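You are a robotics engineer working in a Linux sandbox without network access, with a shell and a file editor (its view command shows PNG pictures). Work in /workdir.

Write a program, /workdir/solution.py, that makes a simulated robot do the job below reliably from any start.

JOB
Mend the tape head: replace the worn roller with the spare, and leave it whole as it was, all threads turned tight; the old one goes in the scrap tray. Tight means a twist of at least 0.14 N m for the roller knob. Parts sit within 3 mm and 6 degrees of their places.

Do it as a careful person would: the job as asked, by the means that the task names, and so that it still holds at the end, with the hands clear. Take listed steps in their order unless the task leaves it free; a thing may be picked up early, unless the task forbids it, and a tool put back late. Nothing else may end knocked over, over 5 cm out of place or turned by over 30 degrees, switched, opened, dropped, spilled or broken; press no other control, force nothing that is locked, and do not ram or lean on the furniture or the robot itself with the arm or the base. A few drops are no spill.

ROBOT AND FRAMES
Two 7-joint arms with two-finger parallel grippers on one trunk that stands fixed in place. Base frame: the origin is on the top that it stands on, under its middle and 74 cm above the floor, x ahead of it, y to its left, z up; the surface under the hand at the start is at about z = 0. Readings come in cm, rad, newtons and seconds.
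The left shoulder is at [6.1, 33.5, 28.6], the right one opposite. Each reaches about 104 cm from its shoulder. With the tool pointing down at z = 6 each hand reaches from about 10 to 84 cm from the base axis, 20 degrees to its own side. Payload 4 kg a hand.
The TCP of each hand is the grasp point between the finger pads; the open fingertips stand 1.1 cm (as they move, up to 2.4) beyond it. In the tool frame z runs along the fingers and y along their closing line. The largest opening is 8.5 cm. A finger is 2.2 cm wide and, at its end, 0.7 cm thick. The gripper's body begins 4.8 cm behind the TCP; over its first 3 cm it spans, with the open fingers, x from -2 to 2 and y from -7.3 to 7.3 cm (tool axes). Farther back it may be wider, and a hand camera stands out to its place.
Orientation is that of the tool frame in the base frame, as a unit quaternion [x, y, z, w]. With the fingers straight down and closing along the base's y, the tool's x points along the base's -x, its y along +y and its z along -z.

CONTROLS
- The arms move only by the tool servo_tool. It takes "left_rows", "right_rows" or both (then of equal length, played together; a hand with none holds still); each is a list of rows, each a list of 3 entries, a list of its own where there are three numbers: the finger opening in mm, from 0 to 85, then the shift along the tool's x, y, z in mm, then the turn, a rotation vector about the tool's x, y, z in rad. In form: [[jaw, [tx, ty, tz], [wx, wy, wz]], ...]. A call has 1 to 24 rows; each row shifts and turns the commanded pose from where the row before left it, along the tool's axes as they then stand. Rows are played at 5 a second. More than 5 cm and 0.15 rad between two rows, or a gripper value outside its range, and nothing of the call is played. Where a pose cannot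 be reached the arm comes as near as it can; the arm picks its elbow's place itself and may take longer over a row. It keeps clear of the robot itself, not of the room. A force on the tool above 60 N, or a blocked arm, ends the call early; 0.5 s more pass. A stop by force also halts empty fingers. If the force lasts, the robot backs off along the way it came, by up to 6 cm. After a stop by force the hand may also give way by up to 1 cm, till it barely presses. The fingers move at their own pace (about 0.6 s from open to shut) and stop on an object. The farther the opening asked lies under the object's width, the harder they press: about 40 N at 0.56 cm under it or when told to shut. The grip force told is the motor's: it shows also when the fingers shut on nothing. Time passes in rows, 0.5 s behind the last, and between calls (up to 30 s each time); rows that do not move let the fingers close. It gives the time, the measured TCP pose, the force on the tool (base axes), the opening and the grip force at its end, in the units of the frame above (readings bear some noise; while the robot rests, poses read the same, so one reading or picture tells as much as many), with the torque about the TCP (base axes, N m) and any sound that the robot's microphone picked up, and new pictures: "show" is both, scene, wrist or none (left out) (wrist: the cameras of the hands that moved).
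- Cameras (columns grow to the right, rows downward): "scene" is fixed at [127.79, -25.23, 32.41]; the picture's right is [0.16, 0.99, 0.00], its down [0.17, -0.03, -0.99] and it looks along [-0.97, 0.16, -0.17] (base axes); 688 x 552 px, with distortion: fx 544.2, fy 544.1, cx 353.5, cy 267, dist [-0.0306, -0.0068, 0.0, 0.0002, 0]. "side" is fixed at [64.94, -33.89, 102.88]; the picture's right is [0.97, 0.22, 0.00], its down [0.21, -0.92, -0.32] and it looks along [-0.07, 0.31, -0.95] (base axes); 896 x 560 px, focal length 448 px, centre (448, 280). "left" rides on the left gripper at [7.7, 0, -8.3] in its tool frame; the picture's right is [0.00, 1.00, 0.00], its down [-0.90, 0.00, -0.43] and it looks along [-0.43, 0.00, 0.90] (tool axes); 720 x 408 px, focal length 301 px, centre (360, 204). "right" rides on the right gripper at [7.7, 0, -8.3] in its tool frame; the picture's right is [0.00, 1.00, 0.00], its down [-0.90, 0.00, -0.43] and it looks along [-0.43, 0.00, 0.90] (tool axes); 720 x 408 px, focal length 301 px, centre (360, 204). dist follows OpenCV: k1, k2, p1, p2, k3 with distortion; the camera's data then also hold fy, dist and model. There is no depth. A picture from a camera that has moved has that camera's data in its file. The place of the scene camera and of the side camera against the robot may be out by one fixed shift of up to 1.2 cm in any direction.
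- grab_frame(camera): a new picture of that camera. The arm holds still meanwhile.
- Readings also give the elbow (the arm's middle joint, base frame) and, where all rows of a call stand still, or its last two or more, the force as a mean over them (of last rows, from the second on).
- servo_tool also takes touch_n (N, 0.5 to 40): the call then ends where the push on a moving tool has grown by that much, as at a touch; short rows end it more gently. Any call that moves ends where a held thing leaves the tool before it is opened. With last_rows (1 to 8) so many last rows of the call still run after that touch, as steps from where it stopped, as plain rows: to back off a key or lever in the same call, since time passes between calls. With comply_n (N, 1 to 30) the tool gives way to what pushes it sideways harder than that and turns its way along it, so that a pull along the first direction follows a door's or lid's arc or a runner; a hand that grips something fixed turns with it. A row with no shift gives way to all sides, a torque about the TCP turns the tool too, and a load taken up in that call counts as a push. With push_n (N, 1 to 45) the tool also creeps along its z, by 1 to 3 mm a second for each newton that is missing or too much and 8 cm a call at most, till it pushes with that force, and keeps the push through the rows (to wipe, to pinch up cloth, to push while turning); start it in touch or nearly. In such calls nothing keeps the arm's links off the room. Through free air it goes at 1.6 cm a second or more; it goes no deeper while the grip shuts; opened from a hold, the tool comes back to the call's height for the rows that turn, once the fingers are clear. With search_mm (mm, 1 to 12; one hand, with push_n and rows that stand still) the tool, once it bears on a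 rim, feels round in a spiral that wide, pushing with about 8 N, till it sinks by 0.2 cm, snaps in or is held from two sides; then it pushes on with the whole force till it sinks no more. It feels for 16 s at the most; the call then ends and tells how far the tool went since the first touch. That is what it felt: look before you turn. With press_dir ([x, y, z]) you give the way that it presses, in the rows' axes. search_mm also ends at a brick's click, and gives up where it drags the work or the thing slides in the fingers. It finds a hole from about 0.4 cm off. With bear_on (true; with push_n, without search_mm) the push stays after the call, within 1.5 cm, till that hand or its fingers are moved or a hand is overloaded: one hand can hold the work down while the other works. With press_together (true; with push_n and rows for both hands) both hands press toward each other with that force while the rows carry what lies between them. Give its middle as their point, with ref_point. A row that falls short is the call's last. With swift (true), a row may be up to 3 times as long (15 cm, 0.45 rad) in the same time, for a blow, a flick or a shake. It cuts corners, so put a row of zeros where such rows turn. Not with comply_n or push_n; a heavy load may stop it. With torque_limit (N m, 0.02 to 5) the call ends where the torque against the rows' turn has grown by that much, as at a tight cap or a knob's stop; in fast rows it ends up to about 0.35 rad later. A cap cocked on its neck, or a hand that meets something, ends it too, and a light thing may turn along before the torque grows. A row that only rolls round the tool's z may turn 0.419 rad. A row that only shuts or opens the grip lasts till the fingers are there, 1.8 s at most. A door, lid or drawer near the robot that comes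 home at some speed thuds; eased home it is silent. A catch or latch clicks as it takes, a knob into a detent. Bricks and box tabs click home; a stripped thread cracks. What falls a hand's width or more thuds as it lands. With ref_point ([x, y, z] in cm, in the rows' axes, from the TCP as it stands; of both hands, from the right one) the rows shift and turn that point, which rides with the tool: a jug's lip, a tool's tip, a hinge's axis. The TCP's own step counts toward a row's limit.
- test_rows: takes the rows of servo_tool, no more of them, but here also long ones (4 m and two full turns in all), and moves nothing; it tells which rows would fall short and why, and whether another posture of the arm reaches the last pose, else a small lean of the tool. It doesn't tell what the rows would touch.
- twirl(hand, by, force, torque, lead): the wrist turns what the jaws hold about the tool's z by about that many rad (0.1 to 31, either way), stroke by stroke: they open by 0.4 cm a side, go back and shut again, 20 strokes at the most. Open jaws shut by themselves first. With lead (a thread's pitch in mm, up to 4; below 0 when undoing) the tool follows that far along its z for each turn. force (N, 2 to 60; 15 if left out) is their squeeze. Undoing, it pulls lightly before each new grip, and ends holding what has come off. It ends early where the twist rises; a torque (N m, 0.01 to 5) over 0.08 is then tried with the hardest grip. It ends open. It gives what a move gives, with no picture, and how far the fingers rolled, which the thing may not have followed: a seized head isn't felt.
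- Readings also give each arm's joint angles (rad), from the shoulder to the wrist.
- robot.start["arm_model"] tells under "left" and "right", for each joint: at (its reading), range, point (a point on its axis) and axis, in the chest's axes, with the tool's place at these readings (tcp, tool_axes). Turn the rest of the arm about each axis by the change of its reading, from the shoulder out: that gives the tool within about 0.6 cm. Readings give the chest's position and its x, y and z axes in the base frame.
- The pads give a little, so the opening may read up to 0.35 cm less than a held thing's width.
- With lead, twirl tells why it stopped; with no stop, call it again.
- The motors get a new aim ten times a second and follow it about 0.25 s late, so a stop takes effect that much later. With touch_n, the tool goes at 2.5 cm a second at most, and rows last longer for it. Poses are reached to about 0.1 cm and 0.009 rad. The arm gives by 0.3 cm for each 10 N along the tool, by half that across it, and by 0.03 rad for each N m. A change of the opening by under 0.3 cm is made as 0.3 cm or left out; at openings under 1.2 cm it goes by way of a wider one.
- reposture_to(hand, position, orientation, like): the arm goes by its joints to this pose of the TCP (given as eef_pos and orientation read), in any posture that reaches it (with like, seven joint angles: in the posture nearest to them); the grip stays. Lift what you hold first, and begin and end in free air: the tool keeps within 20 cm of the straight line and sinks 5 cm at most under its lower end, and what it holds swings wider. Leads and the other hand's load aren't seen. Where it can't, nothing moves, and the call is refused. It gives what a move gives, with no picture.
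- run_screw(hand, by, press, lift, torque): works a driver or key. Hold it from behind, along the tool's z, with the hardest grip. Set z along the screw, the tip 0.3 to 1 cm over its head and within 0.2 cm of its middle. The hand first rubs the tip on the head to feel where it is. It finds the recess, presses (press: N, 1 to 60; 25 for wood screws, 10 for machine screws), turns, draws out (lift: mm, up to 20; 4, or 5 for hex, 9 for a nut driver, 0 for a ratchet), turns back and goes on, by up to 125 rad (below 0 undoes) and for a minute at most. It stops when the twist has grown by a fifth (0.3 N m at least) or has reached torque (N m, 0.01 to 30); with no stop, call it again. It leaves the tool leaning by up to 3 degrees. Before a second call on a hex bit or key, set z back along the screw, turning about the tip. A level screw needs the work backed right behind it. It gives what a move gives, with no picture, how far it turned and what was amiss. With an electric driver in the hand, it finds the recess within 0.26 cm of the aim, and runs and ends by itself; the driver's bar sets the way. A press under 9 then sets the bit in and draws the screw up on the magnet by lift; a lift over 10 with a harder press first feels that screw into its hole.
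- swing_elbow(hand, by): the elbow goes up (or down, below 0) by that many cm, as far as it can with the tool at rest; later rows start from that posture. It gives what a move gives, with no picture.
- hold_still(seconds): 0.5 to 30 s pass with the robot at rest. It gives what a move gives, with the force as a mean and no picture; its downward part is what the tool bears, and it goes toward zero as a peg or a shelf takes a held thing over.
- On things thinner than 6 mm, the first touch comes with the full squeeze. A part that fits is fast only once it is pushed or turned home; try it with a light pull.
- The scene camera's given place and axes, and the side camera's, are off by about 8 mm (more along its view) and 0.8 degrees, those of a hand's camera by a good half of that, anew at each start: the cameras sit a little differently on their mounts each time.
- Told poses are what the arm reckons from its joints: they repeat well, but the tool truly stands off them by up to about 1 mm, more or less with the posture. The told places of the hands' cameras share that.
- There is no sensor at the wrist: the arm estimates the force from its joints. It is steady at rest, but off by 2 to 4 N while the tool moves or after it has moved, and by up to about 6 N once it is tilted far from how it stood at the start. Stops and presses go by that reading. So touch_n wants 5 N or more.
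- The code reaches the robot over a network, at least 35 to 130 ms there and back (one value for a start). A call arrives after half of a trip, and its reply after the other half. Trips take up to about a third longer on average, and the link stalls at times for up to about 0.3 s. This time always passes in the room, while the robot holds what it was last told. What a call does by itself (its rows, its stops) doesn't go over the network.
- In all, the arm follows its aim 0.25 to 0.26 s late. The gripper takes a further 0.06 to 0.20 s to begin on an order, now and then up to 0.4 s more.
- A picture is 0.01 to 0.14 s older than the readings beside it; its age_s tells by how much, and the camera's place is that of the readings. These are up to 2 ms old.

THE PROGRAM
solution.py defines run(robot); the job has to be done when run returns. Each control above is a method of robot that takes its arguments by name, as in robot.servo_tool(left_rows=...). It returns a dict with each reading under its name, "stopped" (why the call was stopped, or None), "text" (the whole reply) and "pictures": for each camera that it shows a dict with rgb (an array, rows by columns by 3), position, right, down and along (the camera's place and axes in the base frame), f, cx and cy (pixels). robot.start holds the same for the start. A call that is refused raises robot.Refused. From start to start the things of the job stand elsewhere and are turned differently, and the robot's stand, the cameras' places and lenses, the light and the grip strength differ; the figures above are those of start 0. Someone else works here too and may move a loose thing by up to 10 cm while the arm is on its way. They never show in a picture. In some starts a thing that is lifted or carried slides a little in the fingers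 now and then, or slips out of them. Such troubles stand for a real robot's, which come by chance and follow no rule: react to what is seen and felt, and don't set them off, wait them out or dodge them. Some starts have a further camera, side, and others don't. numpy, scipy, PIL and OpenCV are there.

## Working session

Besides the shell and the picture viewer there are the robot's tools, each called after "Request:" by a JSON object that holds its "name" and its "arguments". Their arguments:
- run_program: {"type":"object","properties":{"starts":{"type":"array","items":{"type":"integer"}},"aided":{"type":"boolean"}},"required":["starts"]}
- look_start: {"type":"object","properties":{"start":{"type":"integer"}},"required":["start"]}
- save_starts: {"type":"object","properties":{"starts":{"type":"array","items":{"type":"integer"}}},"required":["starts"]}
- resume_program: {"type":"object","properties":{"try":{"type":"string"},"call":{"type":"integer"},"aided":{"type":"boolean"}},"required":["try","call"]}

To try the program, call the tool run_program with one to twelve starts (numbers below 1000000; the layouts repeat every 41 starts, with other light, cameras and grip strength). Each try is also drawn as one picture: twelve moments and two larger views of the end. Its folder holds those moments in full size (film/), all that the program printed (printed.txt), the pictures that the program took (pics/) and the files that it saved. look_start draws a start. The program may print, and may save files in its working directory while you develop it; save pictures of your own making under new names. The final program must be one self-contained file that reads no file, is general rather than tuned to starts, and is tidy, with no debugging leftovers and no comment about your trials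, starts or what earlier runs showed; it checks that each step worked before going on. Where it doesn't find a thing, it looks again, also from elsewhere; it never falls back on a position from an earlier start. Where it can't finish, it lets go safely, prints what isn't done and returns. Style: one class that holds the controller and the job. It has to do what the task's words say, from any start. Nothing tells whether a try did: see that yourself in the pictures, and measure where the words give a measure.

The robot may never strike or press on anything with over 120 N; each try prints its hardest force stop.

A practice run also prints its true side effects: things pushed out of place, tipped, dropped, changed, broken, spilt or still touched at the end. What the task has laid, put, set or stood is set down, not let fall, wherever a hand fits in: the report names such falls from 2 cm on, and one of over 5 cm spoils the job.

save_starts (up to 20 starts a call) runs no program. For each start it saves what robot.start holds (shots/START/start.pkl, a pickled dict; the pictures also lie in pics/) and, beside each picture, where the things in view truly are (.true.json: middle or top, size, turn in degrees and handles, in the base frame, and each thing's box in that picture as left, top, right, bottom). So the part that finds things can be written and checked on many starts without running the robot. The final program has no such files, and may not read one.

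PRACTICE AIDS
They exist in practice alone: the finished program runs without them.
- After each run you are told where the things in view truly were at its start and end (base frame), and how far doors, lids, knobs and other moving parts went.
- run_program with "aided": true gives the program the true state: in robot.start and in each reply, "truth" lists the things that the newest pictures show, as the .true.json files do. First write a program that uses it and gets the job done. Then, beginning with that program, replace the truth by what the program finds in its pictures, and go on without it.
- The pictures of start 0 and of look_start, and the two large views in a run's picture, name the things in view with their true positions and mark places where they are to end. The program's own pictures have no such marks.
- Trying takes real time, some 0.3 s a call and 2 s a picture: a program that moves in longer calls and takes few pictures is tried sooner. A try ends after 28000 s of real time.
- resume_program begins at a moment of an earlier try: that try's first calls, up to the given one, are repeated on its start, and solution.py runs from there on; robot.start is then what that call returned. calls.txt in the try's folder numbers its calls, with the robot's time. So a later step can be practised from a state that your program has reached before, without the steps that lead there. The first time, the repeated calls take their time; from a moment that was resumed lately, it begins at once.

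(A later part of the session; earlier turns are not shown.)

Request:
{"name": "run_program", "arguments": {"starts": [0,1,2,4,21,27,37,38,41,45], "aided": true}}

```text
start 0: the program ran to its end; ended at 201 s after 154 calls; force stops 3, the hardest at 82 N; side effects: none; picture: runs/012_start0/film.png
truly, at the start (base frame, cm): spare middle [59.8, -21.2, 2.5], turned 30.0 degrees; wiping roller middle [58.5, -9.0, 4.3], turned 0.0 degrees; roller knob middle [41.5, -9.0, 7.8], turned 0.0 degrees; roller knob middle [58.5, -9.0, 7.8], turned 0.0 degrees; worn roller middle [41.5, -9.0, 4.3], turned 0.0 degrees; scrap tray top [19.8, 1.0, 0.4], turned 29.0 degrees; tape head leaflet middle [53.6, 25.3, 13.3], turned 11.0 degrees; scrap tray middle [19.8, 1.0, 1.5], turned 29.0 degrees
truly, at the end (base frame, cm): spare middle [67.3, -22.0, 2.5], turned 48.0 degrees; wiping roller middle [58.5, -9.0, 4.3], turned 0.0 degrees; roller knob middle [41.5, -9.0, 7.8], turned 0.0 degrees; roller knob middle [58.5, -9.0, 7.8], turned 0.0 degrees; worn roller middle [41.5, -9.0, 4.3], turned -9.0 degrees; scrap tray top [19.8, 1.0, 0.4], turned 29.0 degrees
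 0 | stopped: the jaws are shut, and hold nothing
   TEXT: fingers rolled: 0.0 | strokes: 0 | stopped: the jaws are shut, and hold nothing
  in roller koff [3.3, 2.4, -8.9] 0 g 0.0
  in roller None [6.0, 5.1, -4.5] 0 g 0.0
KNOB off 0.0 tilt 0 touch [0.0, 0.0, 7.8] 0 turned [0.0, 0.0, 7.8] 0 dz -1.75 FREE 0.61
  in roller None [-0.0, -0.0, -4.7] 0 g 0.0
KNOB off 0.12 tilt 0 touch [0.0, 0.0, 7.8] 0 turned [0.0, 0.0, 7.8] 0 dz -1.32 FREE 0.42
  in roller None [0.1, -0.1, -4.5] 0 g 0.0
KNOB off 0.2 tilt 0 touch [0.0, 0.0, 7.8] 0 turned [0.0, 0.0, 7.8] 0 dz -1.03 FREE 0.48
  in roller None [-0.0, 0.0, -4.5] 0 g 0.0
KNOB off 0.3 tilt 0 touch [0.0, 0.0, 7.8] 0 turned [0.0, 0.0, 7.8] 0 dz -1.05 FREE 0.45
  in roller None [0.0, 0.1, -4.5] 0 g 0.0
KNOB off 0 tilt 0.06 touch [0.0, 0.0, 7.8] 0 turned [0.0, 0.0, 7.8] 0 dz -0.83 FREE 0.48
  in roller None [0.0, 0.1, -4.5] 0 g 0.0
KNOB off 0 tilt 0.12 touch [0.0, 0.0, 7.8] 0 turned [0.0, 0.0, 7.8] 0 dz -1.0 FREE 0.47
  in roller kcar [3.0, 12.1, -5.2] 0 g 0.0
  in worn r w1 [0.0, -0.1, -1.0] 0 g 3.95
   TEXT: right joints allow a turn about the tool's z of: [4.014, -4.189] | stops so far: 1, the hardest at 66 N | stopped in row 4 (right hand): the force on the tool passed its limit at 66 N (the readings are from after the stop); the commanded pose is now the measured one
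  in worn r w2 [0.0, 0.0, -1.1] 0 g 3.95
   TEXT: right joints allow a turn about the tool's z of: [4.189, -4.189] | stops so far: 2, the hardest at 82 N | stopped in row 3 (right hand): the force on the tool passed its limit at 82 N (the readings are from after the stop); the commanded pose is now the measured one
  in worn r w3 [0.3, 0.1, -1.4] 2 g 3.91
   TEXT: right joints allow a turn about the tool's z of: [4.189, -4.189] | stops so far: 3, the hardest at 82 N | stopped in row 4 (right hand): the force on the tool passed its limit at 68 N (the readings are from after the stop); the commanded pose is now the measured one
spare moved [0. 0. 0.]
  in spare s2 [7.5, -0.8, -1.2] 0 g 0.0
  in spare s3 [7.7, -0.8, -12.8] 0 g 0.0
  in spare s4 [25.9, -13.1, -12.5] 0 g 0.0
ROLL off 0.1 [25.8, -13.0, 2.5] 0 in [0.3, 0.9, 0.6]
  in spare None [51.6, -26.0, -11.1] 0 g 0.0
ROLL off 0.2 [25.8, -13.0, 2.5] 0 in [0.0, -0.1, 1.0]
  in spare None [77.7, -39.0, -10.8] 0 g 0.0
ROLL off 0.3 [25.8, -13.0, 2.5] 0 in [0.9, 0.9, 1.1]
  in spare None [90.0, -45.2, -6.6] 0 g 0.0
ROLL off 0.4 [25.8, -13.0, 2.5] 0 in [0.1, 0.5, 1.2]
  in spare None [90.6, -45.3, -4.7] 0 g 0.0

start 1: the program ran to its end; ended at 200 s after 157 calls; force stops 2, the hardest at 68 N; side effects: head roller is still touched; picture: runs/012_start1/film.png
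truly, at the start (base frame, cm): spare middle [65.7, -19.8, 2.5], turned -148.0 degrees; wiping roller middle [63.5, -9.0, 4.3], turned 0.0 degrees; roller knob middle [46.5, -9.0, 7.8], turned 0.0 degrees; roller knob middle [63.5, -9.0, 7.8], turned 0.0 degrees; worn roller middle [46.5, -9.0, 4.3], turned 0.0 degrees; scrap tray top [25.5, 0.7, 0.4], turned 29.0 degrees; tape head leaflet middle [60.4, 19.3, 13.3], turned -3.0 degrees; scrap tray middle [25.5, 0.7, 1.5], turned 29.0 degrees
truly, at the end (base frame, cm): spare middle [46.2, -8.8, 12.9], turned -148.0 degrees; wiping roller middle [63.5, -9.0, 4.3], turned 0.0 degrees; roller knob middle [46.5, -9.0, 7.8], turned 0.0 degrees; roller knob middle [63.5, -9.0, 7.8], turned 0.0 degrees; worn roller middle [46.5, -9.1, 4.3], turned -120.0 degrees; scrap tray top [25.2, 1.0, 0.4], turned 30.0 degrees; scrap tray middle [25.2, 1.0, 1.5], turned 30.0 degrees; tape head leaflet middle [60.4, 19.3, 13.3], turned -3.0 degrees
f [2.9, 1.8, -8.8] 0 g 0.0
  in roller None [5.7, 2.8, -4.5] 0 g 0.0
KNOB off 0.0 tilt 0 touch [0.0, 0.0, 7.8] 0 turned [0.0, 0.0, 7.8] 0 dz -1.82 FREE 0.62
  in roller None [0.2, 0.0, -4.8] 0 g 0.0
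KNOB off 0.12 tilt 0 touch [0.0, 0.0, 7.8] 0 turned [0.0, 0.0, 7.8] 0 dz -1.38 FREE 0.57
  in roller None [0.0, 0.1, -4.7] 0 g 0.0
KNOB off 0.2 tilt 0 touch [0.0, 0.0, 7.8] 0 turned [0.0, 0.0, 7.8] 0 dz -1.29 FREE 0.43
  in roller None [0.1, -0.0, -4.5] 0 g 0.0
KNOB off 0.3 tilt 0 touch [0.0, 0.0, 7.8] 0 turned [0.0, 0.0, 7.8] 0 dz -1.0 FREE 0.45
  in roller None [-0.1, 0.1, -4.6] 0 g 0.0
KNOB off 0 tilt 0.06 touch [0.0, 0.0, 7.8] 0 turned [0.0, 0.0, 7.8] 0 dz -1.0 FREE 0.51
  in roller None [0.0, 0.1, -4.5] 0 g 0.0
KNOB off 0 tilt 0.12 touch [0.0, 0.0, 7.8] 0 turned [0.0, 0.0, 7.8] 0 dz -0.98 FREE 0.4
  in roller kcar [3.0, 12.2, -5.0] 0 g 0.0
  in worn r w1 [0.0, 0.0, -1.0] 0 g 4.0
   TEXT: right joints allow a turn about the tool's z of: [4.014, -4.014] | stops so far: 1, the hardest at 60 N | stopped in row 5 (right hand): the force on the tool passed its limit at 60 N (the readings are from after the stop); the commanded pose is now the measured one
  in worn r w2 [0.1, 0.1, -1.6] 0 g 4.0
   TEXT: right joints allow a turn about the tool's z of: [4.014, -4.189] | stops so far: 2, the hardest at 68 N | stopped in row 4 (right hand): the force on the tool passed its limit at 68 N (the readings are from after the stop); the commanded pose is now the measured one
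  in worn r w3 [1.1, 0.5, -2.4] 2 g 3.91
   TEXT: right joints allow a turn about the tool's z of: [3.84, -4.538] | stops so far: 2, the hardest at 68 N | stopped in row 4 (right hand): the held thing left the tool; the commanded pose is now the measured one
spare moved [0. 0. 0.]
  in spare s2 [0.0, -0.0, -1.0] 3 g 4.0
  in spare s3 [0.0, 0.0, -0.9] 3 g 4.0
  in spare s4 [0.1, -0.1, -1.0] 3 g 4.0
ROLL off 0.1 [0.0, 0.0, 11.2] 3 blocked [-1.4, 0.4, 2.2]
  in spare None [0.1, -0.0, -0.9] 3 g 4.0
ROLL off 0.2 [0.1, 0.0, 11.2] 3 blocked [-1.6, -1.0, 1.6]
  in spare None [0.1, -0.0, -0.9] 3 g 4.0
ROLL off 0.3 [-0.1, 0.3, 11.2] 3 blocked [-1.5, 0.2, 1.7]
  in spare None [0.1, -0.0, -0.9] 3 g 4.0
ROLL off 0.4 [-0.1, -0.4, 11.2] 3 blocked [-1.9, 1.0, 1.7]
   TEXT: right joints allow a turn about the tool's z of: [4.014, -4.189] | the right tool went since the first touch: [-0.18, 0.56, -0.02] | stops so far: 2, the hardest at 68 N
   after search [-0.3, 0.1, 11.2] 3
  in spare None [0.0, -0.0, -0.8] 3 g 4.0

start 2: the program ran to its end; ended at 202 s after 154 calls; force stops 2, the hardest at 60 N; side effects: head roller is still touched; picture: runs/012_start2/film.png
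truly, at the start (base frame, cm): spare middle [73.3, -12.4, 2.5], turned -69.0 degrees; wiping roller middle [63.5, -14.0, 4.3], turned 0.0 degrees; roller knob middle [46.5, -14.0, 7.8], turned 0.0 degrees; roller knob middle [63.5, -14.0, 7.8], turned 0.0 degrees; worn roller middle [46.5, -14.0, 4.3], turned 0.0 degrees; scrap tray top [22.2, -14.7, 0.4], turned -21.0 degrees; tape head leaflet middle [63.8, 21.8, 13.3], turned 6.0 degrees; scrap tray middle [22.2, -14.7, 1.5], turned -21.0 degrees
truly, at the end (base frame, cm): spare middle [46.4, -14.6, 12.6], turned -72.0 degrees; wiping roller middle [63.5, -14.0, 4.3], turned 0.0 degrees; roller knob middle [46.5, -14.0, 7.8], turned 0.0 degrees; roller knob middle [63.5, -14.0, 7.8], turned 0.0 degrees; worn roller middle [46.5, -13.9, 4.3], turned -90.0 degrees; scrap tray top [22.2, -14.7, 0.4], turned -21.0 degrees; scrap tray middle [22.2, -14.7, 1.5], turned -21.0 degrees; tape head leaflet middle [63.8, 21.8, 13.3], turned 6.0 degrees
n roller None [5.6, 3.7, -4.4] 0 g 0.0
KNOB off 0.0 tilt 0 touch [0.0, 0.0, 7.8] 0 turned [0.0, 0.0, 7.8] 0 dz -0.56 FREE 0.61
  in roller None [-0.0, 0.1, -4.7] 0 g 0.0
KNOB off 0.12 tilt 0 touch [0.0, 0.0, 7.8] 0 turned [0.0, 0.0, 7.8] 0 dz -0.74 FREE 0.67
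  in roller None [0.0, 0.0, -4.8] 0 g 0.0
KNOB off 0.2 tilt 0 touch [0.0, 0.0, 7.8] 0 turned [0.0, 0.0, 7.8] 0 dz -0.51 FREE 0.6
  in roller None [0.0, -0.0, -4.6] 0 g 0.0
KNOB off 0.3 tilt 0 touch [0.0, 0.0, 7.8] 0 turned [0.0, 0.0, 7.8] 0 dz -0.56 FREE 0.6
  in roller None [0.1, 0.0, -4.6] 0 g 0.0
KNOB off 0 tilt 0.06 touch [0.0, 0.0, 7.8] 0 turned [0.0, 0.0, 7.8] 0 dz -0.55 FREE 0.61
  in roller None [0.0, -0.1, -4.7] 0 g 0.0
KNOB off 0 tilt 0.12 touch [0.0, 0.0, 7.8] 0 turned [0.0, 0.0, 7.8] 0 dz -0.47 FREE 0.64
  in roller kcar [3.1, 12.1, -5.3] 0 g 0.0
  in worn r w1 [0.0, 0.1, -1.0] 0 g 3.97
   TEXT: right joints allow a turn about the tool's z of: [2.443, -4.189] | stops so far: 1, the hardest at 60 N | stopped in row 5 (right hand): the force on the tool passed its limit at 60 N (the readings are from after the stop); the commanded pose is now the measured one
  in worn r w2 [0.2, 0.1, -1.4] 1 g 3.97
   TEXT: right joints allow a turn about the tool's z of: [2.269, -4.189] | stops so far: 2, the hardest at 60 N | stopped in row 3 (right hand): the force on the tool passed its limit at 60 N (the readings are from after the stop); the commanded pose is now the measured one
  in worn r w3 [0.8, 0.4, -1.8] 1 g 3.97
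   TEXT: right joints allow a turn about the tool's z of: [1.745, -4.363] | stops so far: 3, the hardest at 60 N | stopped in row 4 (right hand): the arm was blocked (hand on something outside); the commanded pose is now the measured one
spare moved [0. 0. 0.]
  in spare s2 [0.0, -0.1, -1.1] 3 g 4.0
  in spare s3 [0.0, -0.1, -1.1] 3 g 4.0
  in spare s4 [-0.0, -0.1, -1.1] 3 g 4.0
ROLL off 0.1 [-0.1, 0.0, 11.2] 3 blocked [-0.2, -3.3, 4.4]
  in spare None [0.0, -0.1, -1.1] 3 g 4.0
ROLL off 0.2 [0.1, 0.2, 11.2] 3 blocked [1.6, -2.4, 3.3]
  in spare None [-0.0, -0.1, -1.1] 3 g 4.0
ROLL off 0.3 [0.0, 0.3, 11.2] 3 blocked [-0.1, -2.3, 2.9]
  in spare None [-0.1, -0.1, -1.1] 3 g 4.0
ROLL off 0.4 [-0.3, -0.2, 11.2] 3 blocked [1.2, -0.1, 3.1]
   TEXT: right joints allow a turn about the tool's z of: [2.443, -4.189] | the right tool went since the first touch: [0.24, -0.19, 0.0] | stops so far: 3, the hardest at 60 N
   after search [-0.1, -0.4, 11.2] 2
  in spare None [-0.1, -0.1, -1.0] 3 g 3.97

start 4: the program ran to its end; ended at 205 s after 157 calls; force stops 0; side effects: head roller is still touched; picture: runs/012_start4/film.png
truly, at the start (base frame, cm): spare middle [56.6, -23.1, 2.5], turned 19.0 degrees; wiping roller middle [63.5, -14.0, 4.3], turned 0.0 degrees; roller knob middle [46.5, -14.0, 7.8], turned 0.0 degrees; roller knob middle [63.5, -14.0, 7.8], turned 0.0 degrees; worn roller middle [46.5, -14.0, 4.3], turned 0.0 degrees; scrap tray top [27.6, -7.6, 0.4], turned 9.0 degrees; tape head leaflet middle [56.3, 14.9, 13.3], turned -11.0 degrees; scrap tray middle [27.6, -7.6, 1.5], turned 9.0 degrees
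truly, at the end (base frame, cm): spare middle [46.7, -14.5, 12.8], turned 18.0 degrees; wiping roller middle [63.5, -14.0, 4.3], turned 0.0 degrees; roller knob middle [46.5, -14.0, 7.8], turned 1.0 degrees; roller knob middle [63.5, -14.0, 7.8], turned 0.0 degrees; worn roller middle [46.5, -13.9, 4.3], turned 10.0 degrees; scrap tray top [27.6, -7.6, 0.4], turned 9.0 degrees; scrap tray middle [27.6, -7.6, 1.5], turned 9.0 degrees; tape head leaflet middle [56.3, 14.9, 13.3], turned -11.0 degrees
   TEXT: fingers rolled: 0.0 | strokes: 0 | stopped: the jaws are shut, and hold nothing
   TEXT: fingers rolled: 0.0 | strokes: 0 | stopped: the jaws are shut, and hold nothing
  in roller koff [2.9, 1.9, -8.7] 0 g 0.0
  in roller None [5.6, 3.6, -4.3] 0 g 0.0
KNOB off 0.0 tilt 0 touch [0.0, 0.0, 7.8] 0 turned [0.0, 0.0, 7.8] 0 dz -0.82 FREE 0.28
  in roller None [0.1, 0.2, -4.4] 0 g 0.0
KNOB off 0.12 tilt 0 touch [0.0, 0.0, 7.8] 0 turned [0.0, 0.0, 7.8] 0 dz -0.75 FREE 0.35
  in roller None [0.0, 0.1, -4.4] 0 g 0.0
KNOB off 0.2 tilt 0 touch [0.0, 0.0, 7.8] 0 turned [0.0, 0.0, 7.8] 0 dz -0.81 FREE 0.36
  in roller None [0.0, 0.0, -4.5] 0 g 0.0
KNOB off 0.3 tilt 0 touch [0.0, 0.0, 7.8] 0 turned [0.0, 0.0, 7.8] 0 dz -0.85 FREE 0.39
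  in roller None [0.1, 0.0, -4.6] 0 g 0.0
KNOB off 0 tilt 0.06 touch [0.0, 0.0, 7.8] 0 turned [0.0, 0.0, 7.8] 0 dz -1.0 FREE 0.49
  in roller None [0.0, 0.1, -4.6] 0 g 0.0
KNOB off 0 tilt 0.12 touch [0.0, 0.0, 7.8] 0 turned [0.0, 0.0, 7.8] 0 dz -1.04 FREE 0.45
  in roller kcar [3.0, 12.1, -5.1] 0 g 0.0
  in worn r w1 [-0.0, 0.0, -1.0] 0 g 3.96
   TEXT: right joints allow a turn about the tool's z of: [2.618, -4.189] | stopped in row 8 (right hand): the held thing left the tool; the commanded pose is now the measured one
  in worn r w2 [0.0, 0.1, -7.9] 0 g 0.0
  in worn r w3 [19.0, -6.3, -10.7] 0 g 0.0
spare moved [0. 0. 0.]
  in spare s2 [0.0, 0.0, -1.0] 0 g 3.96
  in spare s3 [0.1, 0.1, -1.0] 0 g 3.96
  in spare s4 [0.0, -0.0, -1.0] 0 g 3.96
ROLL off 0.1 [-0.1, 0.0, 11.1] 0 blocked [0.3, 0.3, 1.1]
  in spare None [0.1, -0.0, -0.9] 0 g 3.96
ROLL off 0.2 [-0.1, 0.3, 11.1] 0 blocked [-0.5, -0.2, 1.1]
  in spare None [0.0, -0.0, -0.9] 0 g 3.96
ROLL off 0.3 [0.1, -0.3, 11.1] 0 blocked [0.1, -1.8, -0.3]
  in spare None [0.1, 0.0, -0.9] 0 g 3.96
ROLL off 0.4 [-0.5, 0.0, 11.1] 0 blocked [-1.0, -0.6, -0.9]
   TEXT: right joints allow a turn about the tool's z of: [2.618, -4.189] | the right tool went since the first touch: [0.66, -0.24, 0.0]
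   after search [0.2, -0.2, 11.1] 0
  in spare None [0.0, -0.0, -0.9] 0 g 3.96

start 21: the program ran to its end; ended at 217 s after 156 calls; force stops 2, the hardest at 67 N; side effects: head roller is still touched; picture: runs/012_start21/film.png
truly, at the start (base frame, cm): spare middle [66.7, -25.7, 2.5], turned 52.0 degrees; wiping roller middle [68.5, -9.0, 4.3], turned 0.0 degrees; roller knob middle [51.5, -9.0, 7.8], turned 0.0 degrees; roller knob middle [68.5, -9.0, 7.8], turned 0.0 degrees; worn roller middle [51.5, -9.0, 4.3], turned 0.0 degrees; scrap tray top [27.3, 5.1, 0.4], turned -3.0 degrees; tape head leaflet middle [67.0, 26.8, 13.3], turned -13.0 degrees; scrap tray middle [27.3, 5.1, 1.5], turned -3.0 degrees
truly, at the end (base frame, cm): spare middle [50.9, -8.9, 12.8], turned 49.0 degrees; wiping roller middle [68.5, -9.0, 4.3], turned 0.0 degrees; roller knob middle [51.5, -9.0, 7.8], turned 0.0 degrees; roller knob middle [68.5, -9.0, 7.8], turned 0.0 degrees; worn roller middle [51.5, -9.0, 4.3], turned -86.0 degrees; scrap tray top [27.3, 5.1, 0.4], turned -3.0 degrees; scrap tray middle [27.3, 5.1, 1.5], turned -3.0 degrees; tape head leaflet middle [67.0, 26.8, 13.3], turned -13.0 degrees
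6, -9.7] 0 g 0.0
  in roller None [0.0, 0.0, -4.6] 0 g 0.0
KNOB off 0.0 tilt 0 touch [0.0, 0.0, 7.8] 0 turned [0.0, 0.0, 7.8] 0 dz -1.15 FREE 0.33
  in roller None [0.1, 0.0, -4.5] 0 g 0.0
KNOB off 0.12 tilt 0 touch [0.0, 0.0, 7.8] 0 turned [0.0, 0.0, 7.8] 0 dz -0.8 FREE 0.34
  in roller None [-0.1, 0.1, -4.5] 0 g 0.0
KNOB off 0.2 tilt 0 touch [0.0, 0.0, 7.8] 0 turned [0.0, 0.0, 7.8] 0 dz -0.86 FREE 0.38
  in roller None [0.0, 0.0, -4.5] 0 g 0.0
KNOB off 0.3 tilt 0 touch [0.0, 0.0, 7.8] 0 turned [0.0, 0.0, 7.8] 0 dz -0.87 FREE 0.39
  in roller None [0.1, -0.0, -4.5] 0 g 0.0
KNOB off 0 tilt 0.06 touch [0.0, 0.0, 7.8] 0 turned [0.0, 0.0, 7.8] 0 dz -0.89 FREE 0.39
  in roller None [-0.0, 0.1, -4.5] 0 g 0.0
KNOB off 0 tilt 0.12 touch [0.0, 0.0, 7.8] 0 turned [0.0, 0.0, 7.8] 0 dz -0.9 FREE 0.44
  in roller kcar [2.9, 12.1, -5.0] 0 g 0.0
  in worn r w1 [0.0, -0.1, -1.0] 0 g 4.0
   TEXT: right joints allow a turn about the tool's z of: [3.84, -3.84] | stops so far: 1, the hardest at 60 N | stopped in row 6 (right hand): the force on the tool passed its limit at 60 N (the readings are from after the stop); the commanded pose is now the measured one
  in worn r w2 [0.3, 0.2, -1.9] 1 g 4.0
   TEXT: right joints allow a turn about the tool's z of: [4.014, -4.014] | stops so far: 2, the hardest at 67 N | stopped in row 4 (right hand): the force on the tool passed its limit at 67 N (the readings are from after the stop); the commanded pose is now the measured one
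  in worn r w3 [1.6, 0.7, -2.9] 1 g 3.8
   TEXT: right joints allow a turn about the tool's z of: [3.84, -4.363] | stops so far: 2, the hardest at 67 N | stopped in row 3 (right hand): the held thing left the tool; the commanded pose is now the measured one
spare moved [0. 0. 0.]
  in spare s2 [0.0, -0.1, -0.8] 5 g 3.95
  in spare s3 [0.1, -0.2, -0.9] 5 g 3.95
  in spare s4 [0.1, -0.1, -0.9] 5 g 3.95
ROLL off 0.1 [0.0, 0.2, 11.2] 4 blocked [-0.7, -0.3, 0.6]
  in spare None [0.1, -0.1, -0.8] 5 g 3.95
ROLL off 0.2 [-0.2, -0.2, 11.2] 4 blocked [-0.1, 0.0, -1.2]
  in spare None [0.1, -0.1, -0.8] 4 g 3.95
ROLL off 0.3 [-0.3, 0.2, 11.2] 4 blocked [2.1, -0.9, 0.8]
  in spare None [0.1, -0.1, -0.8] 4 g 3.95
ROLL off 0.4 [0.4, -0.1, 11.2] 4 blocked [-1.3, -0.4, 2.2]
   TEXT: right joints allow a turn about the tool's z of: [3.84, -4.014] | the right tool went since the first touch: [-0.84, 0.22, -0.03] | stops so far: 2, the hardest at 67 N
   after search [-0.5, 0.2, 11.2] 4
  in spare None [0.1, -0.2, -0.8] 4 g 3.95

start 27: the program ran to its end; ended at 206 s after 155 calls; force stops 1, the hardest at 60 N; side effects: head roller is still touched; picture: runs/012_start27/film.png
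truly, at the start (base frame, cm): spare middle [62.4, -13.5, 2.5], turned 137.0 degrees; wiping roller middle [68.5, -9.0, 4.3], turned 0.0 degrees; roller knob middle [51.5, -9.0, 7.8], turned 0.0 degrees; roller knob middle [68.5, -9.0, 7.8], turned 0.0 degrees; worn roller middle [51.5, -9.0, 4.3], turned 0.0 degrees; scrap tray top [33.6, -10.8, 0.4], turned -14.0 degrees; tape head leaflet middle [64.2, 19.7, 13.3], turned -18.0 degrees; scrap tray middle [33.6, -10.8, 1.5], turned -14.0 degrees
truly, at the end (base frame, cm): spare middle [52.0, -9.2, 12.8], turned 136.0 degrees; wiping roller middle [68.5, -9.0, 4.3], turned 0.0 degrees; roller knob middle [51.5, -9.0, 7.8], turned 0.0 degrees; roller knob middle [68.5, -9.0, 7.8], turned 0.0 degrees; worn roller middle [51.5, -8.9, 4.3], turned -29.0 degrees; scrap tray top [33.6, -10.8, 0.4], turned -14.0 degrees; scrap tray middle [33.6, -10.8, 1.5], turned -14.0 degrees; tape head leaflet middle [64.2, 19.7, 13.3], turned -18.0 degrees
   TEXT: fingers rolled: 0.0 | strokes: 0 | stopped: the jaws are shut, and hold nothing
   TEXT: fingers rolled: 0.0 | strokes: 0 | stopped: the jaws are shut, and hold nothing
  in roller koff [2.7, 2.1, -9.4] 0 g 0.0
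  in roller None [-0.0, -0.1, -4.7] 0 g 0.0
KNOB off 0.0 tilt 0 touch [0.0, 0.0, 7.8] 0 turned [0.0, 0.0, 7.8] 0 dz -1.2 FREE 0.23
  in roller None [0.1, 0.1, -4.4] 0 g 0.0
KNOB off 0.12 tilt 0 touch [0.0, 0.0, 7.8] 0 turned [0.0, 0.0, 7.8] 0 dz -0.7 FREE 0.39
  in roller None [-0.0, 0.1, -4.5] 0 g 0.0
KNOB off 0.2 tilt 0 touch [0.0, 0.0, 7.8] 0 turned [0.0, 0.0, 7.8] 0 dz -0.89 FREE 0.35
  in roller None [0.0, 0.1, -4.4] 0 g 0.0
KNOB off 0.3 tilt 0 touch [0.0, 0.0, 7.8] 0 turned [0.0, 0.0, 7.8] 0 dz -0.69 FREE 0.35
  in roller None [0.1, -0.1, -4.5] 0 g 0.0
KNOB off 0 tilt 0.06 touch [0.0, 0.0, 7.8] 0 turned [0.0, 0.0, 7.8] 0 dz -0.81 FREE 0.34
  in roller None [0.0, 0.1, -4.4] 0 g 0.0
KNOB off 0 tilt 0.12 touch [0.0, 0.0, 7.8] 0 turned [0.0, 0.0, 7.8] 0 dz -0.73 FREE 0.47
  in roller kcar [3.1, 12.2, -5.1] 0 g 0.0
  in worn r w1 [0.0, -0.1, -1.0] 0 g 4.01
   TEXT: right joints allow a turn about the tool's z of: [2.269, -4.014] | stops so far: 1, the hardest at 60 N | stopped in row 5 (right hand): the force on the tool passed its limit at 60 N (the readings are from after the stop); the commanded pose is now the measured one
  in worn r w2 [0.1, 0.1, -1.7] 1 g 4.01
   TEXT: right joints allow a turn about the tool's z of: [2.269, -4.189] | stops so far: 1, the hardest at 60 N | stopped in row 3 (right hand): the held thing left the tool; the commanded pose is now the measured one
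  in worn r w3 [9.0, 1.1, -6.3] 0 g 0.0
spare moved [0. 0. 0.]
  in spare s2 [0.0, 0.0, -0.9] 0 g 3.91
  in spare s3 [-0.0, 0.0, -1.0] 0 g 3.91
  in spare s4 [0.0, -0.1, -0.9] 0 g 3.91
ROLL off 0.1 [0.0, 0.1, 11.1] 0 blocked [1.3, -0.3, -0.7]
  in spare None [-0.0, -0.0, -0.9] 0 g 3.91
ROLL off 0.2 [0.1, 0.2, 11.1] 0 blocked [-0.5, -3.1, 1.1]
  in spare None [-0.0, -0.0, -0.9] 0 g 3.91
ROLL off 0.3 [0.3, 0.1, 11.1] 0 blocked [0.9, -1.4, -0.6]
  in spare None [-0.0, -0.0, -0.8] 0 g 3.91
ROLL off 0.4 [-0.2, 0.3, 11.1] 0 blocked [0.5, -0.4, 1.9]
   TEXT: right joints allow a turn about the tool's z of: [2.443, -3.84] | the right tool went since the first touch: [0.66, -0.15, 0.0] | stops so far: 1, the hardest at 60 N
   after search [0.4, 0.2, 11.1] 0
  in spare None [0.0, -0.1, -0.8] 0 g 3.91

start 37: the program ran to its end; ended at 208 s after 158 calls; force stops 3, the hardest at 69 N; side effects: head roller is still touched; picture: runs/012_start37/film.png
truly, at the start (base frame, cm): spare middle [55.5, -21.0, 2.5], turned -7.0 degrees; wiping roller middle [68.5, -14.0, 4.3], turned 0.0 degrees; roller knob middle [51.5, -14.0, 7.8], turned 0.0 degrees; roller knob middle [68.5, -14.0, 7.8], turned 0.0 degrees; worn roller middle [51.5, -14.0, 4.3], turned 0.0 degrees; scrap tray top [36.3, -2.2, 0.4], turned 19.0 degrees; scrap tray middle [36.3, -2.2, 1.5], turned 19.0 degrees; tape head leaflet middle [71.8, 21.4, 13.3], turned -2.0 degrees
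truly, at the end (base frame, cm): spare middle [52.3, -14.8, 11.6], turned 4.0 degrees; wiping roller middle [68.5, -14.0, 4.3], turned 0.0 degrees; roller knob middle [51.5, -14.0, 7.8], turned 1.0 degrees; roller knob middle [68.5, -14.0, 7.8], turned 0.0 degrees; worn roller middle [51.5, -14.0, 4.3], turned -3.0 degrees; scrap tray top [36.3, -2.2, 0.4], turned 19.0 degrees; scrap tray middle [36.3, -2.2, 1.5], turned 19.0 degrees; tape head leaflet middle [71.8, 21.4, 13.3], turned -2.0 degrees
, 0.0, 7.8] 0 turned [0.0, 0.0, 7.8] 0 dz -1.01 FREE 0.39
  in roller None [0.0, 0.2, -4.5] 0 g 0.0
KNOB off 0.2 tilt 0 touch [0.0, 0.0, 7.8] 0 turned [0.0, 0.0, 7.8] 0 dz -0.7 FREE 0.44
  in roller None [0.1, 0.2, -4.5] 0 g 0.0
KNOB off 0.3 tilt 0 touch [0.0, 0.0, 7.8] 0 turned [0.0, 0.0, 7.8] 0 dz -0.83 FREE 0.39
  in roller None [0.1, 0.1, -4.5] 0 g 0.0
KNOB off 0 tilt 0.06 touch [0.0, 0.0, 7.8] 0 turned [0.0, 0.0, 7.8] 0 dz -0.71 FREE 0.5
  in roller None [-0.0, 0.2, -4.5] 0 g 0.0
KNOB off 0 tilt 0.12 touch [0.0, 0.0, 7.8] 0 turned [0.0, 0.0, 7.8] 0 dz -0.84 FREE 0.37
  in roller kcar [2.9, 12.1, -5.0] 0 g 0.0
  in worn r w1 [-0.1, 0.1, -1.1] 0 g 3.96
   TEXT: right joints allow a turn about the tool's z of: [2.443, -4.014] | stops so far: 1, the hardest at 60 N | stopped in row 6 (right hand): the force on the tool passed its limit at 60 N (the readings are from after the stop); the commanded pose is now the measured one
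  in worn r w2 [0.2, 0.2, -2.2] 0 g 3.88
   TEXT: right joints allow a turn about the tool's z of: [2.269, -4.014] | stops so far: 2, the hardest at 69 N | stopped in row 3 (right hand): the force on the tool passed its limit at 69 N (the readings are from after the stop); the commanded pose is now the measured one
  in worn r w3 [0.5, 0.2, -2.5] 1 g 3.96
   TEXT: right hand out of reach, approached as far as the arm can: row 4 (row 4: joint 1 at its end (1 is at the shoulder); short by 1.9 cm and 0.0 rad) | right joints allow a turn about the tool's z of: [1.92, -4.189] | stops so far: 3, the hardest at 69 N | stopped in row 4 (right hand): the force on the tool passed its limit at 61 N (the readings are from after the stop); the commanded pose is now the measured one
spare moved [0. 0. 0.]
  in spare s2 [-0.2, -0.2, -1.8] 1 g 4.48
  in spare s3 [-0.1, -0.4, -2.0] 13 g 3.96
  in spare s4 [-0.1, -0.5, -2.1] 13 g 3.92
ROLL off 0.1 [0.2, -0.3, 11.5] 13 blocked [0.3, -0.3, 1.3]
  in spare None [-0.2, -0.5, -2.0] 13 g 3.92
ROLL off 0.2 [0.0, 0.0, 11.5] 14 blocked [-0.7, -1.8, 1.4]
  in spare None [-0.2, -0.5, -2.0] 14 g 3.92
ROLL off 0.3 [0.1, -0.3, 11.5] 13 blocked [0.7, -1.0, 0.4]
  in spare None [-0.1, -0.5, -2.0] 14 g 3.96
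ROLL off 0.4 [0.2, -0.1, 11.5] 15 blocked [0.0, -3.1, 0.0]
   TEXT: right joints allow a turn about the tool's z of: [2.094, -4.189] | the right tool went since the first touch: [0.6, -0.48, 0.0] | stops so far: 3, the hardest at 69 N
   after search [0.9, -0.6, 11.5] 15
  in spare None [-0.2, -0.6, -2.0] 15 g 3.92

start 38: the program ran to its end; ended at 194 s after 155 calls; force stops 2, the hardest at 69 N; side effects: head roller is still touched; picture: runs/012_start38/film.png
truly, at the start (base frame, cm): spare middle [63.2, -15.7, 2.5], turned -98.0 degrees; wiping roller middle [68.5, -9.0, 4.3], turned 0.0 degrees; roller knob middle [51.5, -9.0, 7.8], turned 0.0 degrees; roller knob middle [68.5, -9.0, 7.8], turned 0.0 degrees; worn roller middle [51.5, -9.0, 4.3], turned 0.0 degrees; scrap tray top [37.6, -0.2, 0.4], turned 0.0 degrees; scrap tray middle [37.6, -0.2, 1.5], turned 0.0 degrees; tape head leaflet middle [67.7, 27.2, 13.3], turned -17.0 degrees
truly, at the end (base frame, cm): spare middle [51.9, -9.8, 12.6], turned -102.0 degrees; wiping roller middle [68.5, -9.0, 4.3], turned 0.0 degrees; roller knob middle [51.5, -9.0, 7.8], turned 0.0 degrees; roller knob middle [68.5, -9.0, 7.8], turned 0.0 degrees; worn roller middle [51.5, -9.1, 4.3], turned -6.0 degrees; scrap tray top [37.6, -0.2, 0.4], turned 0.0 degrees; scrap tray middle [37.6, -0.2, 1.5], turned 0.0 degrees; tape head leaflet middle [67.7, 27.2, 13.3], turned -17.0 degrees
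 FREE 0.67
  in roller None [0.0, 0.1, -4.8] 0 g 0.0
KNOB off 0.12 tilt 0 touch [0.0, 0.0, 7.8] 0 turned [0.0, 0.0, 7.8] 0 dz -0.77 FREE 0.64
  in roller None [-0.0, 0.1, -4.7] 0 g 0.0
KNOB off 0.2 tilt 0 touch [0.0, 0.0, 7.8] 0 turned [0.0, 0.0, 7.8] 0 dz -0.86 FREE 0.62
  in roller None [0.0, -0.0, -4.8] 0 g 0.0
KNOB off 0.3 tilt 0 touch [0.0, 0.0, 7.8] 0 turned [0.0, 0.0, 7.8] 0 dz -0.77 FREE 0.64
  in roller None [0.0, 0.1, -4.7] 0 g 0.0
KNOB off 0 tilt 0.06 touch [0.0, 0.0, 7.8] 0 turned [0.0, 0.0, 7.8] 0 dz -0.8 FREE 0.7
  in roller None [-0.0, 0.1, -4.7] 0 g 0.0
KNOB off 0 tilt 0.12 touch [0.0, 0.0, 7.8] 0 turned [0.0, 0.0, 7.8] 0 dz -0.86 FREE 0.67
  in roller kcar [3.0, 12.0, -5.2] 0 g 0.0
  in worn r w1 [-0.0, -0.1, -1.0] 0 g 4.0
   TEXT: right joints allow a turn about the tool's z of: [2.443, -4.014] | stops so far: 1, the hardest at 60 N | stopped in row 7 (right hand): the force on the tool passed its limit at 60 N (the readings are from after the stop); the commanded pose is now the measured one
  in worn r w2 [0.6, 0.2, -3.1] 0 g 4.0
   TEXT: right joints allow a turn about the tool's z of: [2.094, -4.014] | stops so far: 2, the hardest at 69 N | stopped in row 3 (right hand): the force on the tool passed its limit at 69 N (the readings are from after the stop); the commanded pose is now the measured one
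  in worn r w3 [0.8, 0.1, -3.2] 1 g 4.03
   TEXT: right hand out of reach, approached as far as the arm can: row 2 (row 2: joint 1 at its end (1 is at the shoulder); short by 1.1 cm and 0.0 rad) | right joints allow a turn about the tool's z of: [1.92, -4.189] | stops so far: 3, the hardest at 69 N | stopped in row 3 (right hand): the arm was blocked; the commanded pose is now the measured one
spare moved [0. 0. 0.]
  in spare s2 [0.1, -0.2, -1.0] 9 g 4.0
  in spare s3 [0.1, -0.2, -1.1] 9 g 4.0
  in spare s4 [0.1, -0.2, -1.0] 9 g 4.0
ROLL off 0.1 [-0.1, 0.0, 11.3] 8 blocked [-2.9, 2.4, 2.7]
  in spare None [0.1, -0.2, -1.1] 9 g 4.0
ROLL off 0.2 [-0.3, -0.2, 11.4] 9 blocked [-0.9, 2.1, 1.9]
  in spare None [0.1, -0.2, -1.0] 9 g 4.0
ROLL off 0.3 [0.3, -0.2, 11.4] 8 blocked [-0.6, -1.1, 3.0]
  in spare None [0.1, -0.3, -1.0] 8 g 4.0
ROLL off 0.4 [-0.1, -0.3, 11.4] 8 blocked [-1.6, -0.2, 1.7]
   TEXT: right joints allow a turn about the tool's z of: [1.92, -4.189] | the right tool went since the first touch: [0.53, -0.11, -0.03] | stops so far: 3, the hardest at 69 N
   after search [0.4, -0.4, 11.3] 7
  in spare None [0.1, -0.2, -1.0] 8 g 4.0

start 41: the program ran to its end; ended at 197 s after 156 calls; force stops 3, the hardest at 74 N; side effects: head roller is still touched; picture: runs/012_start41/film.png
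truly, at the start (base frame, cm): spare middle [59.8, -21.2, 2.5], turned 30.0 degrees; wiping roller middle [58.5, -9.0, 4.3], turned 0.0 degrees; roller knob middle [41.5, -9.0, 7.8], turned 0.0 degrees; roller knob middle [58.5, -9.0, 7.8], turned 0.0 degrees; worn roller middle [41.5, -9.0, 4.3], turned 0.0 degrees; scrap tray top [19.8, 1.0, 0.4], turned 29.0 degrees; tape head leaflet middle [53.6, 25.3, 13.3], turned 11.0 degrees; scrap tray middle [19.8, 1.0, 1.5], turned 29.0 degrees
truly, at the end (base frame, cm): spare middle [41.5, -9.8, 12.9], turned 26.0 degrees; wiping roller middle [58.5, -9.0, 4.3], turned 0.0 degrees; roller knob middle [41.5, -9.0, 7.8], turned 0.0 degrees; roller knob middle [58.5, -9.0, 7.8], turned 0.0 degrees; worn roller middle [41.5, -8.9, 4.3], turned -121.0 degrees; scrap tray top [19.8, 1.0, 0.4], turned 29.0 degrees; scrap tray middle [19.8, 1.0, 1.5], turned 29.0 degrees; tape head leaflet middle [53.6, 25.3, 13.3], turned 11.0 degrees
ff 0.0 tilt 0 touch [0.0, 0.0, 7.8] 0 turned [0.0, 0.0, 7.8] 0 dz -1.21 FREE 0.61
  in roller None [0.1, -0.0, -4.7] 0 g 0.0
KNOB off 0.12 tilt 0 touch [0.0, 0.0, 7.8] 0 turned [0.0, 0.0, 7.8] 0 dz -1.16 FREE 0.57
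  in roller None [0.0, 0.0, -4.7] 0 g 0.0
KNOB off 0.2 tilt 0 touch [0.0, 0.0, 7.8] 0 turned [0.0, 0.0, 7.8] 0 dz -1.0 FREE 0.62
  in roller None [0.0, 0.0, -4.6] 0 g 0.0
KNOB off 0.3 tilt 0 touch [0.0, 0.0, 7.8] 0 turned [0.0, 0.0, 7.8] 0 dz -0.92 FREE 0.6
  in roller None [0.1, -0.1, -4.7] 0 g 0.0
KNOB off 0 tilt 0.06 touch [0.0, 0.0, 7.8] 0 turned [0.0, 0.0, 7.8] 0 dz -1.03 FREE 0.62
  in roller None [0.0, 0.1, -4.7] 0 g 0.0
KNOB off 0 tilt 0.12 touch [0.0, 0.0, 7.8] 0 turned [0.0, 0.0, 7.8] 0 dz -1.24 FREE 0.65
  in roller kcar [3.0, 12.0, -5.3] 0 g 0.0
  in worn r w1 [-0.1, 0.0, -1.0] 0 g 4.0
   TEXT: right joints allow a turn about the tool's z of: [4.014, -4.189] | stops so far: 1, the hardest at 60 N | stopped in row 6 (right hand): the force on the tool passed its limit at 60 N (the readings are from after the stop); the commanded pose is now the measured one
  in worn r w2 [0.3, 0.3, -3.0] 0 g 3.88
   TEXT: right joints allow a turn about the tool's z of: [4.189, -4.189] | stops so far: 2, the hardest at 74 N | stopped in row 3 (right hand): the force on the tool passed its limit at 74 N (the readings are from after the stop); the commanded pose is now the measured one
  in worn r w3 [0.6, 0.2, -3.2] 1 g 3.92
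   TEXT: right joints allow a turn about the tool's z of: [4.014, -4.363] | stops so far: 3, the hardest at 74 N | stopped in row 4 (right hand): the force on the tool passed its limit at 60 N (the readings are from after the stop); the commanded pose is now the measured one
spare moved [0. 0. 0.]
  in spare s2 [-0.0, -0.2, -0.8] 9 g 3.88
  in spare s3 [0.0, -0.2, -0.8] 9 g 3.88
  in spare s4 [-0.1, -0.1, -0.8] 9 g 3.88
ROLL off 0.1 [-0.1, 0.0, 11.4] 9 blocked [-0.2, -0.6, 1.3]
  in spare None [-0.0, -0.2, -0.8] 9 g 3.88
ROLL off 0.2 [0.3, 0.0, 11.4] 9 blocked [-2.6, -1.1, 1.9]
  in spare None [0.0, -0.1, -0.8] 9 g 3.92
ROLL off 0.3 [-0.2, 0.0, 11.3] 9 blocked [-1.6, -0.7, 2.2]
  in spare None [0.0, -0.1, -0.7] 9 g 3.92
ROLL off 0.4 [-0.2, -0.4, 11.4] 9 blocked [1.2, -0.1, 0.5]
   TEXT: right joints allow a turn about the tool's z of: [4.189, -4.189] | the right tool went since the first touch: [0.31, -0.42, 0.01] | stops so far: 3, the hardest at 74 N
   after search [0.1, -0.8, 11.4] 9
  in spare None [-0.0, -0.1, -0.7] 9 g 3.88

start 45: the program ran to its end; ended at 194 s after 152 calls; force stops 0; side effects: none; picture: runs/012_start45/film.png
truly, at the start (base frame, cm): spare middle [56.6, -23.1, 2.5], turned 19.0 degrees; wiping roller middle [63.5, -14.0, 4.3], turned 0.0 degrees; roller knob middle [46.5, -14.0, 7.8], turned 0.0 degrees; roller knob middle [63.5, -14.0, 7.8], turned 0.0 degrees; worn roller middle [46.5, -14.0, 4.3], turned 0.0 degrees; scrap tray top [27.6, -7.6, 0.4], turned 9.0 degrees; tape head leaflet middle [56.3, 14.9, 13.3], turned -11.0 degrees; scrap tray middle [27.6, -7.6, 1.5], turned 9.0 degrees
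truly, at the end (base frame, cm): spare middle [49.8, -17.6, 2.5], turned 151.0 degrees; wiping roller middle [63.5, -14.0, 4.3], turned 0.0 degrees; roller knob middle [46.5, -14.0, 7.8], turned 2.0 degrees; roller knob middle [63.5, -14.0, 7.8], turned 0.0 degrees; worn roller middle [46.5, -14.0, 4.3], turned 9.0 degrees; scrap tray top [27.6, -7.6, 0.4], turned 9.0 degrees; scrap tray middle [27.6, -7.6, 1.5], turned 9.0 degrees; tape head leaflet middle [56.3, 14.9, 13.3], turned -11.0 degrees
   TEXT: fingers rolled: 0.0 | strokes: 0 | stopped: the jaws are shut, and hold nothing
   TEXT: fingers rolled: 0.0 | strokes: 0 | stopped: the jaws are shut, and hold nothing
  in roller koff [2.9, 2.0, -8.8] 0 g 0.0
  in roller None [5.5, 3.7, -4.4] 0 g 0.0
KNOB off 0.0 tilt 0 touch [0.0, 0.0, 7.8] 0 turned [0.0, 0.0, 7.8] 0 dz -1.01 FREE 0.32
  in roller None [0.1, 0.1, -4.5] 0 g 0.0
KNOB off 0.12 tilt 0 touch [0.0, 0.0, 7.8] 0 turned [0.0, 0.0, 7.8] 0 dz -0.84 FREE 0.36
  in roller None [0.1, -0.1, -4.5] 0 g 0.0
KNOB off 0.2 tilt 0 touch [0.0, 0.0, 7.8] 0 turned [0.0, 0.0, 7.8] 0 dz -0.95 FREE 0.35
  in roller None [0.1, 0.0, -4.5] 0 g 0.0
KNOB off 0.3 tilt 0 touch [0.0, 0.0, 7.8] 0 turned [0.0, 0.0, 7.8] 0 dz -0.94 FREE 0.34
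  in roller None [0.0, -0.1, -4.5] 0 g 0.0
KNOB off 0 tilt 0.06 touch [0.0, 0.0, 7.8] 0 turned [0.0, 0.0, 7.8] 0 dz -0.85 FREE 0.48
  in roller None [0.0, 0.2, -4.5] 0 g 0.0
KNOB off 0 tilt 0.12 touch [0.0, 0.0, 7.8] 0 turned [0.0, 0.0, 7.8] 0 dz -0.78 FREE 0.44
  in roller kcar [3.0, 12.0, -5.2] 0 g 0.0
  in worn r w1 [-0.0, 0.1, -1.0] 0 g 3.96
   TEXT: right joints allow a turn about the tool's z of: [2.618, -4.189] | stopped in row 7 (right hand): the held thing left the tool; the commanded pose is now the measured one
  in worn r w2 [-0.0, -0.0, -7.7] 0 g 1.56
  in worn r w3 [18.9, -6.4, -10.8] 0 g 0.0
spare moved [0. 0. 0.]
  in spare s2 [-0.1, -0.0, -1.0] 0 g 3.96
  in spare s3 [0.0, -0.0, -4.0] 2 g 3.87
  in spare s4 [1.9, -1.2, -4.9] 77 g 0.0
   TEXT: right joints allow a turn about the tool's z of: [2.618, -4.189] | stopped in row 1 (right hand): the held thing left the tool; the commanded pose is now the measured one
ROLL off 0.1 [3.3, -3.6, 2.5] 0 in [1.3, -1.5, 2.2]
  in spare None [5.1, -4.7, -11.5] 0 g 0.0
ROLL off 0.2 [3.3, -3.6, 2.5] 0 in [0.1, -1.8, 1.6]
  in spare None [8.3, -8.5, -11.5] 0 g 0.0
ROLL off 0.3 [3.3, -3.6, 2.5] 0 in [1.0, -0.9, 0.6]
  in spare None [11.5, -12.5, -11.4] 0 g 0.0
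ROLL off 0.4 [3.3, -3.6, 2.5] 0 in [1.2, -0.7, -2.3]
  in spare None [12.5, -13.8, -11.7] 0 g 0.0
```

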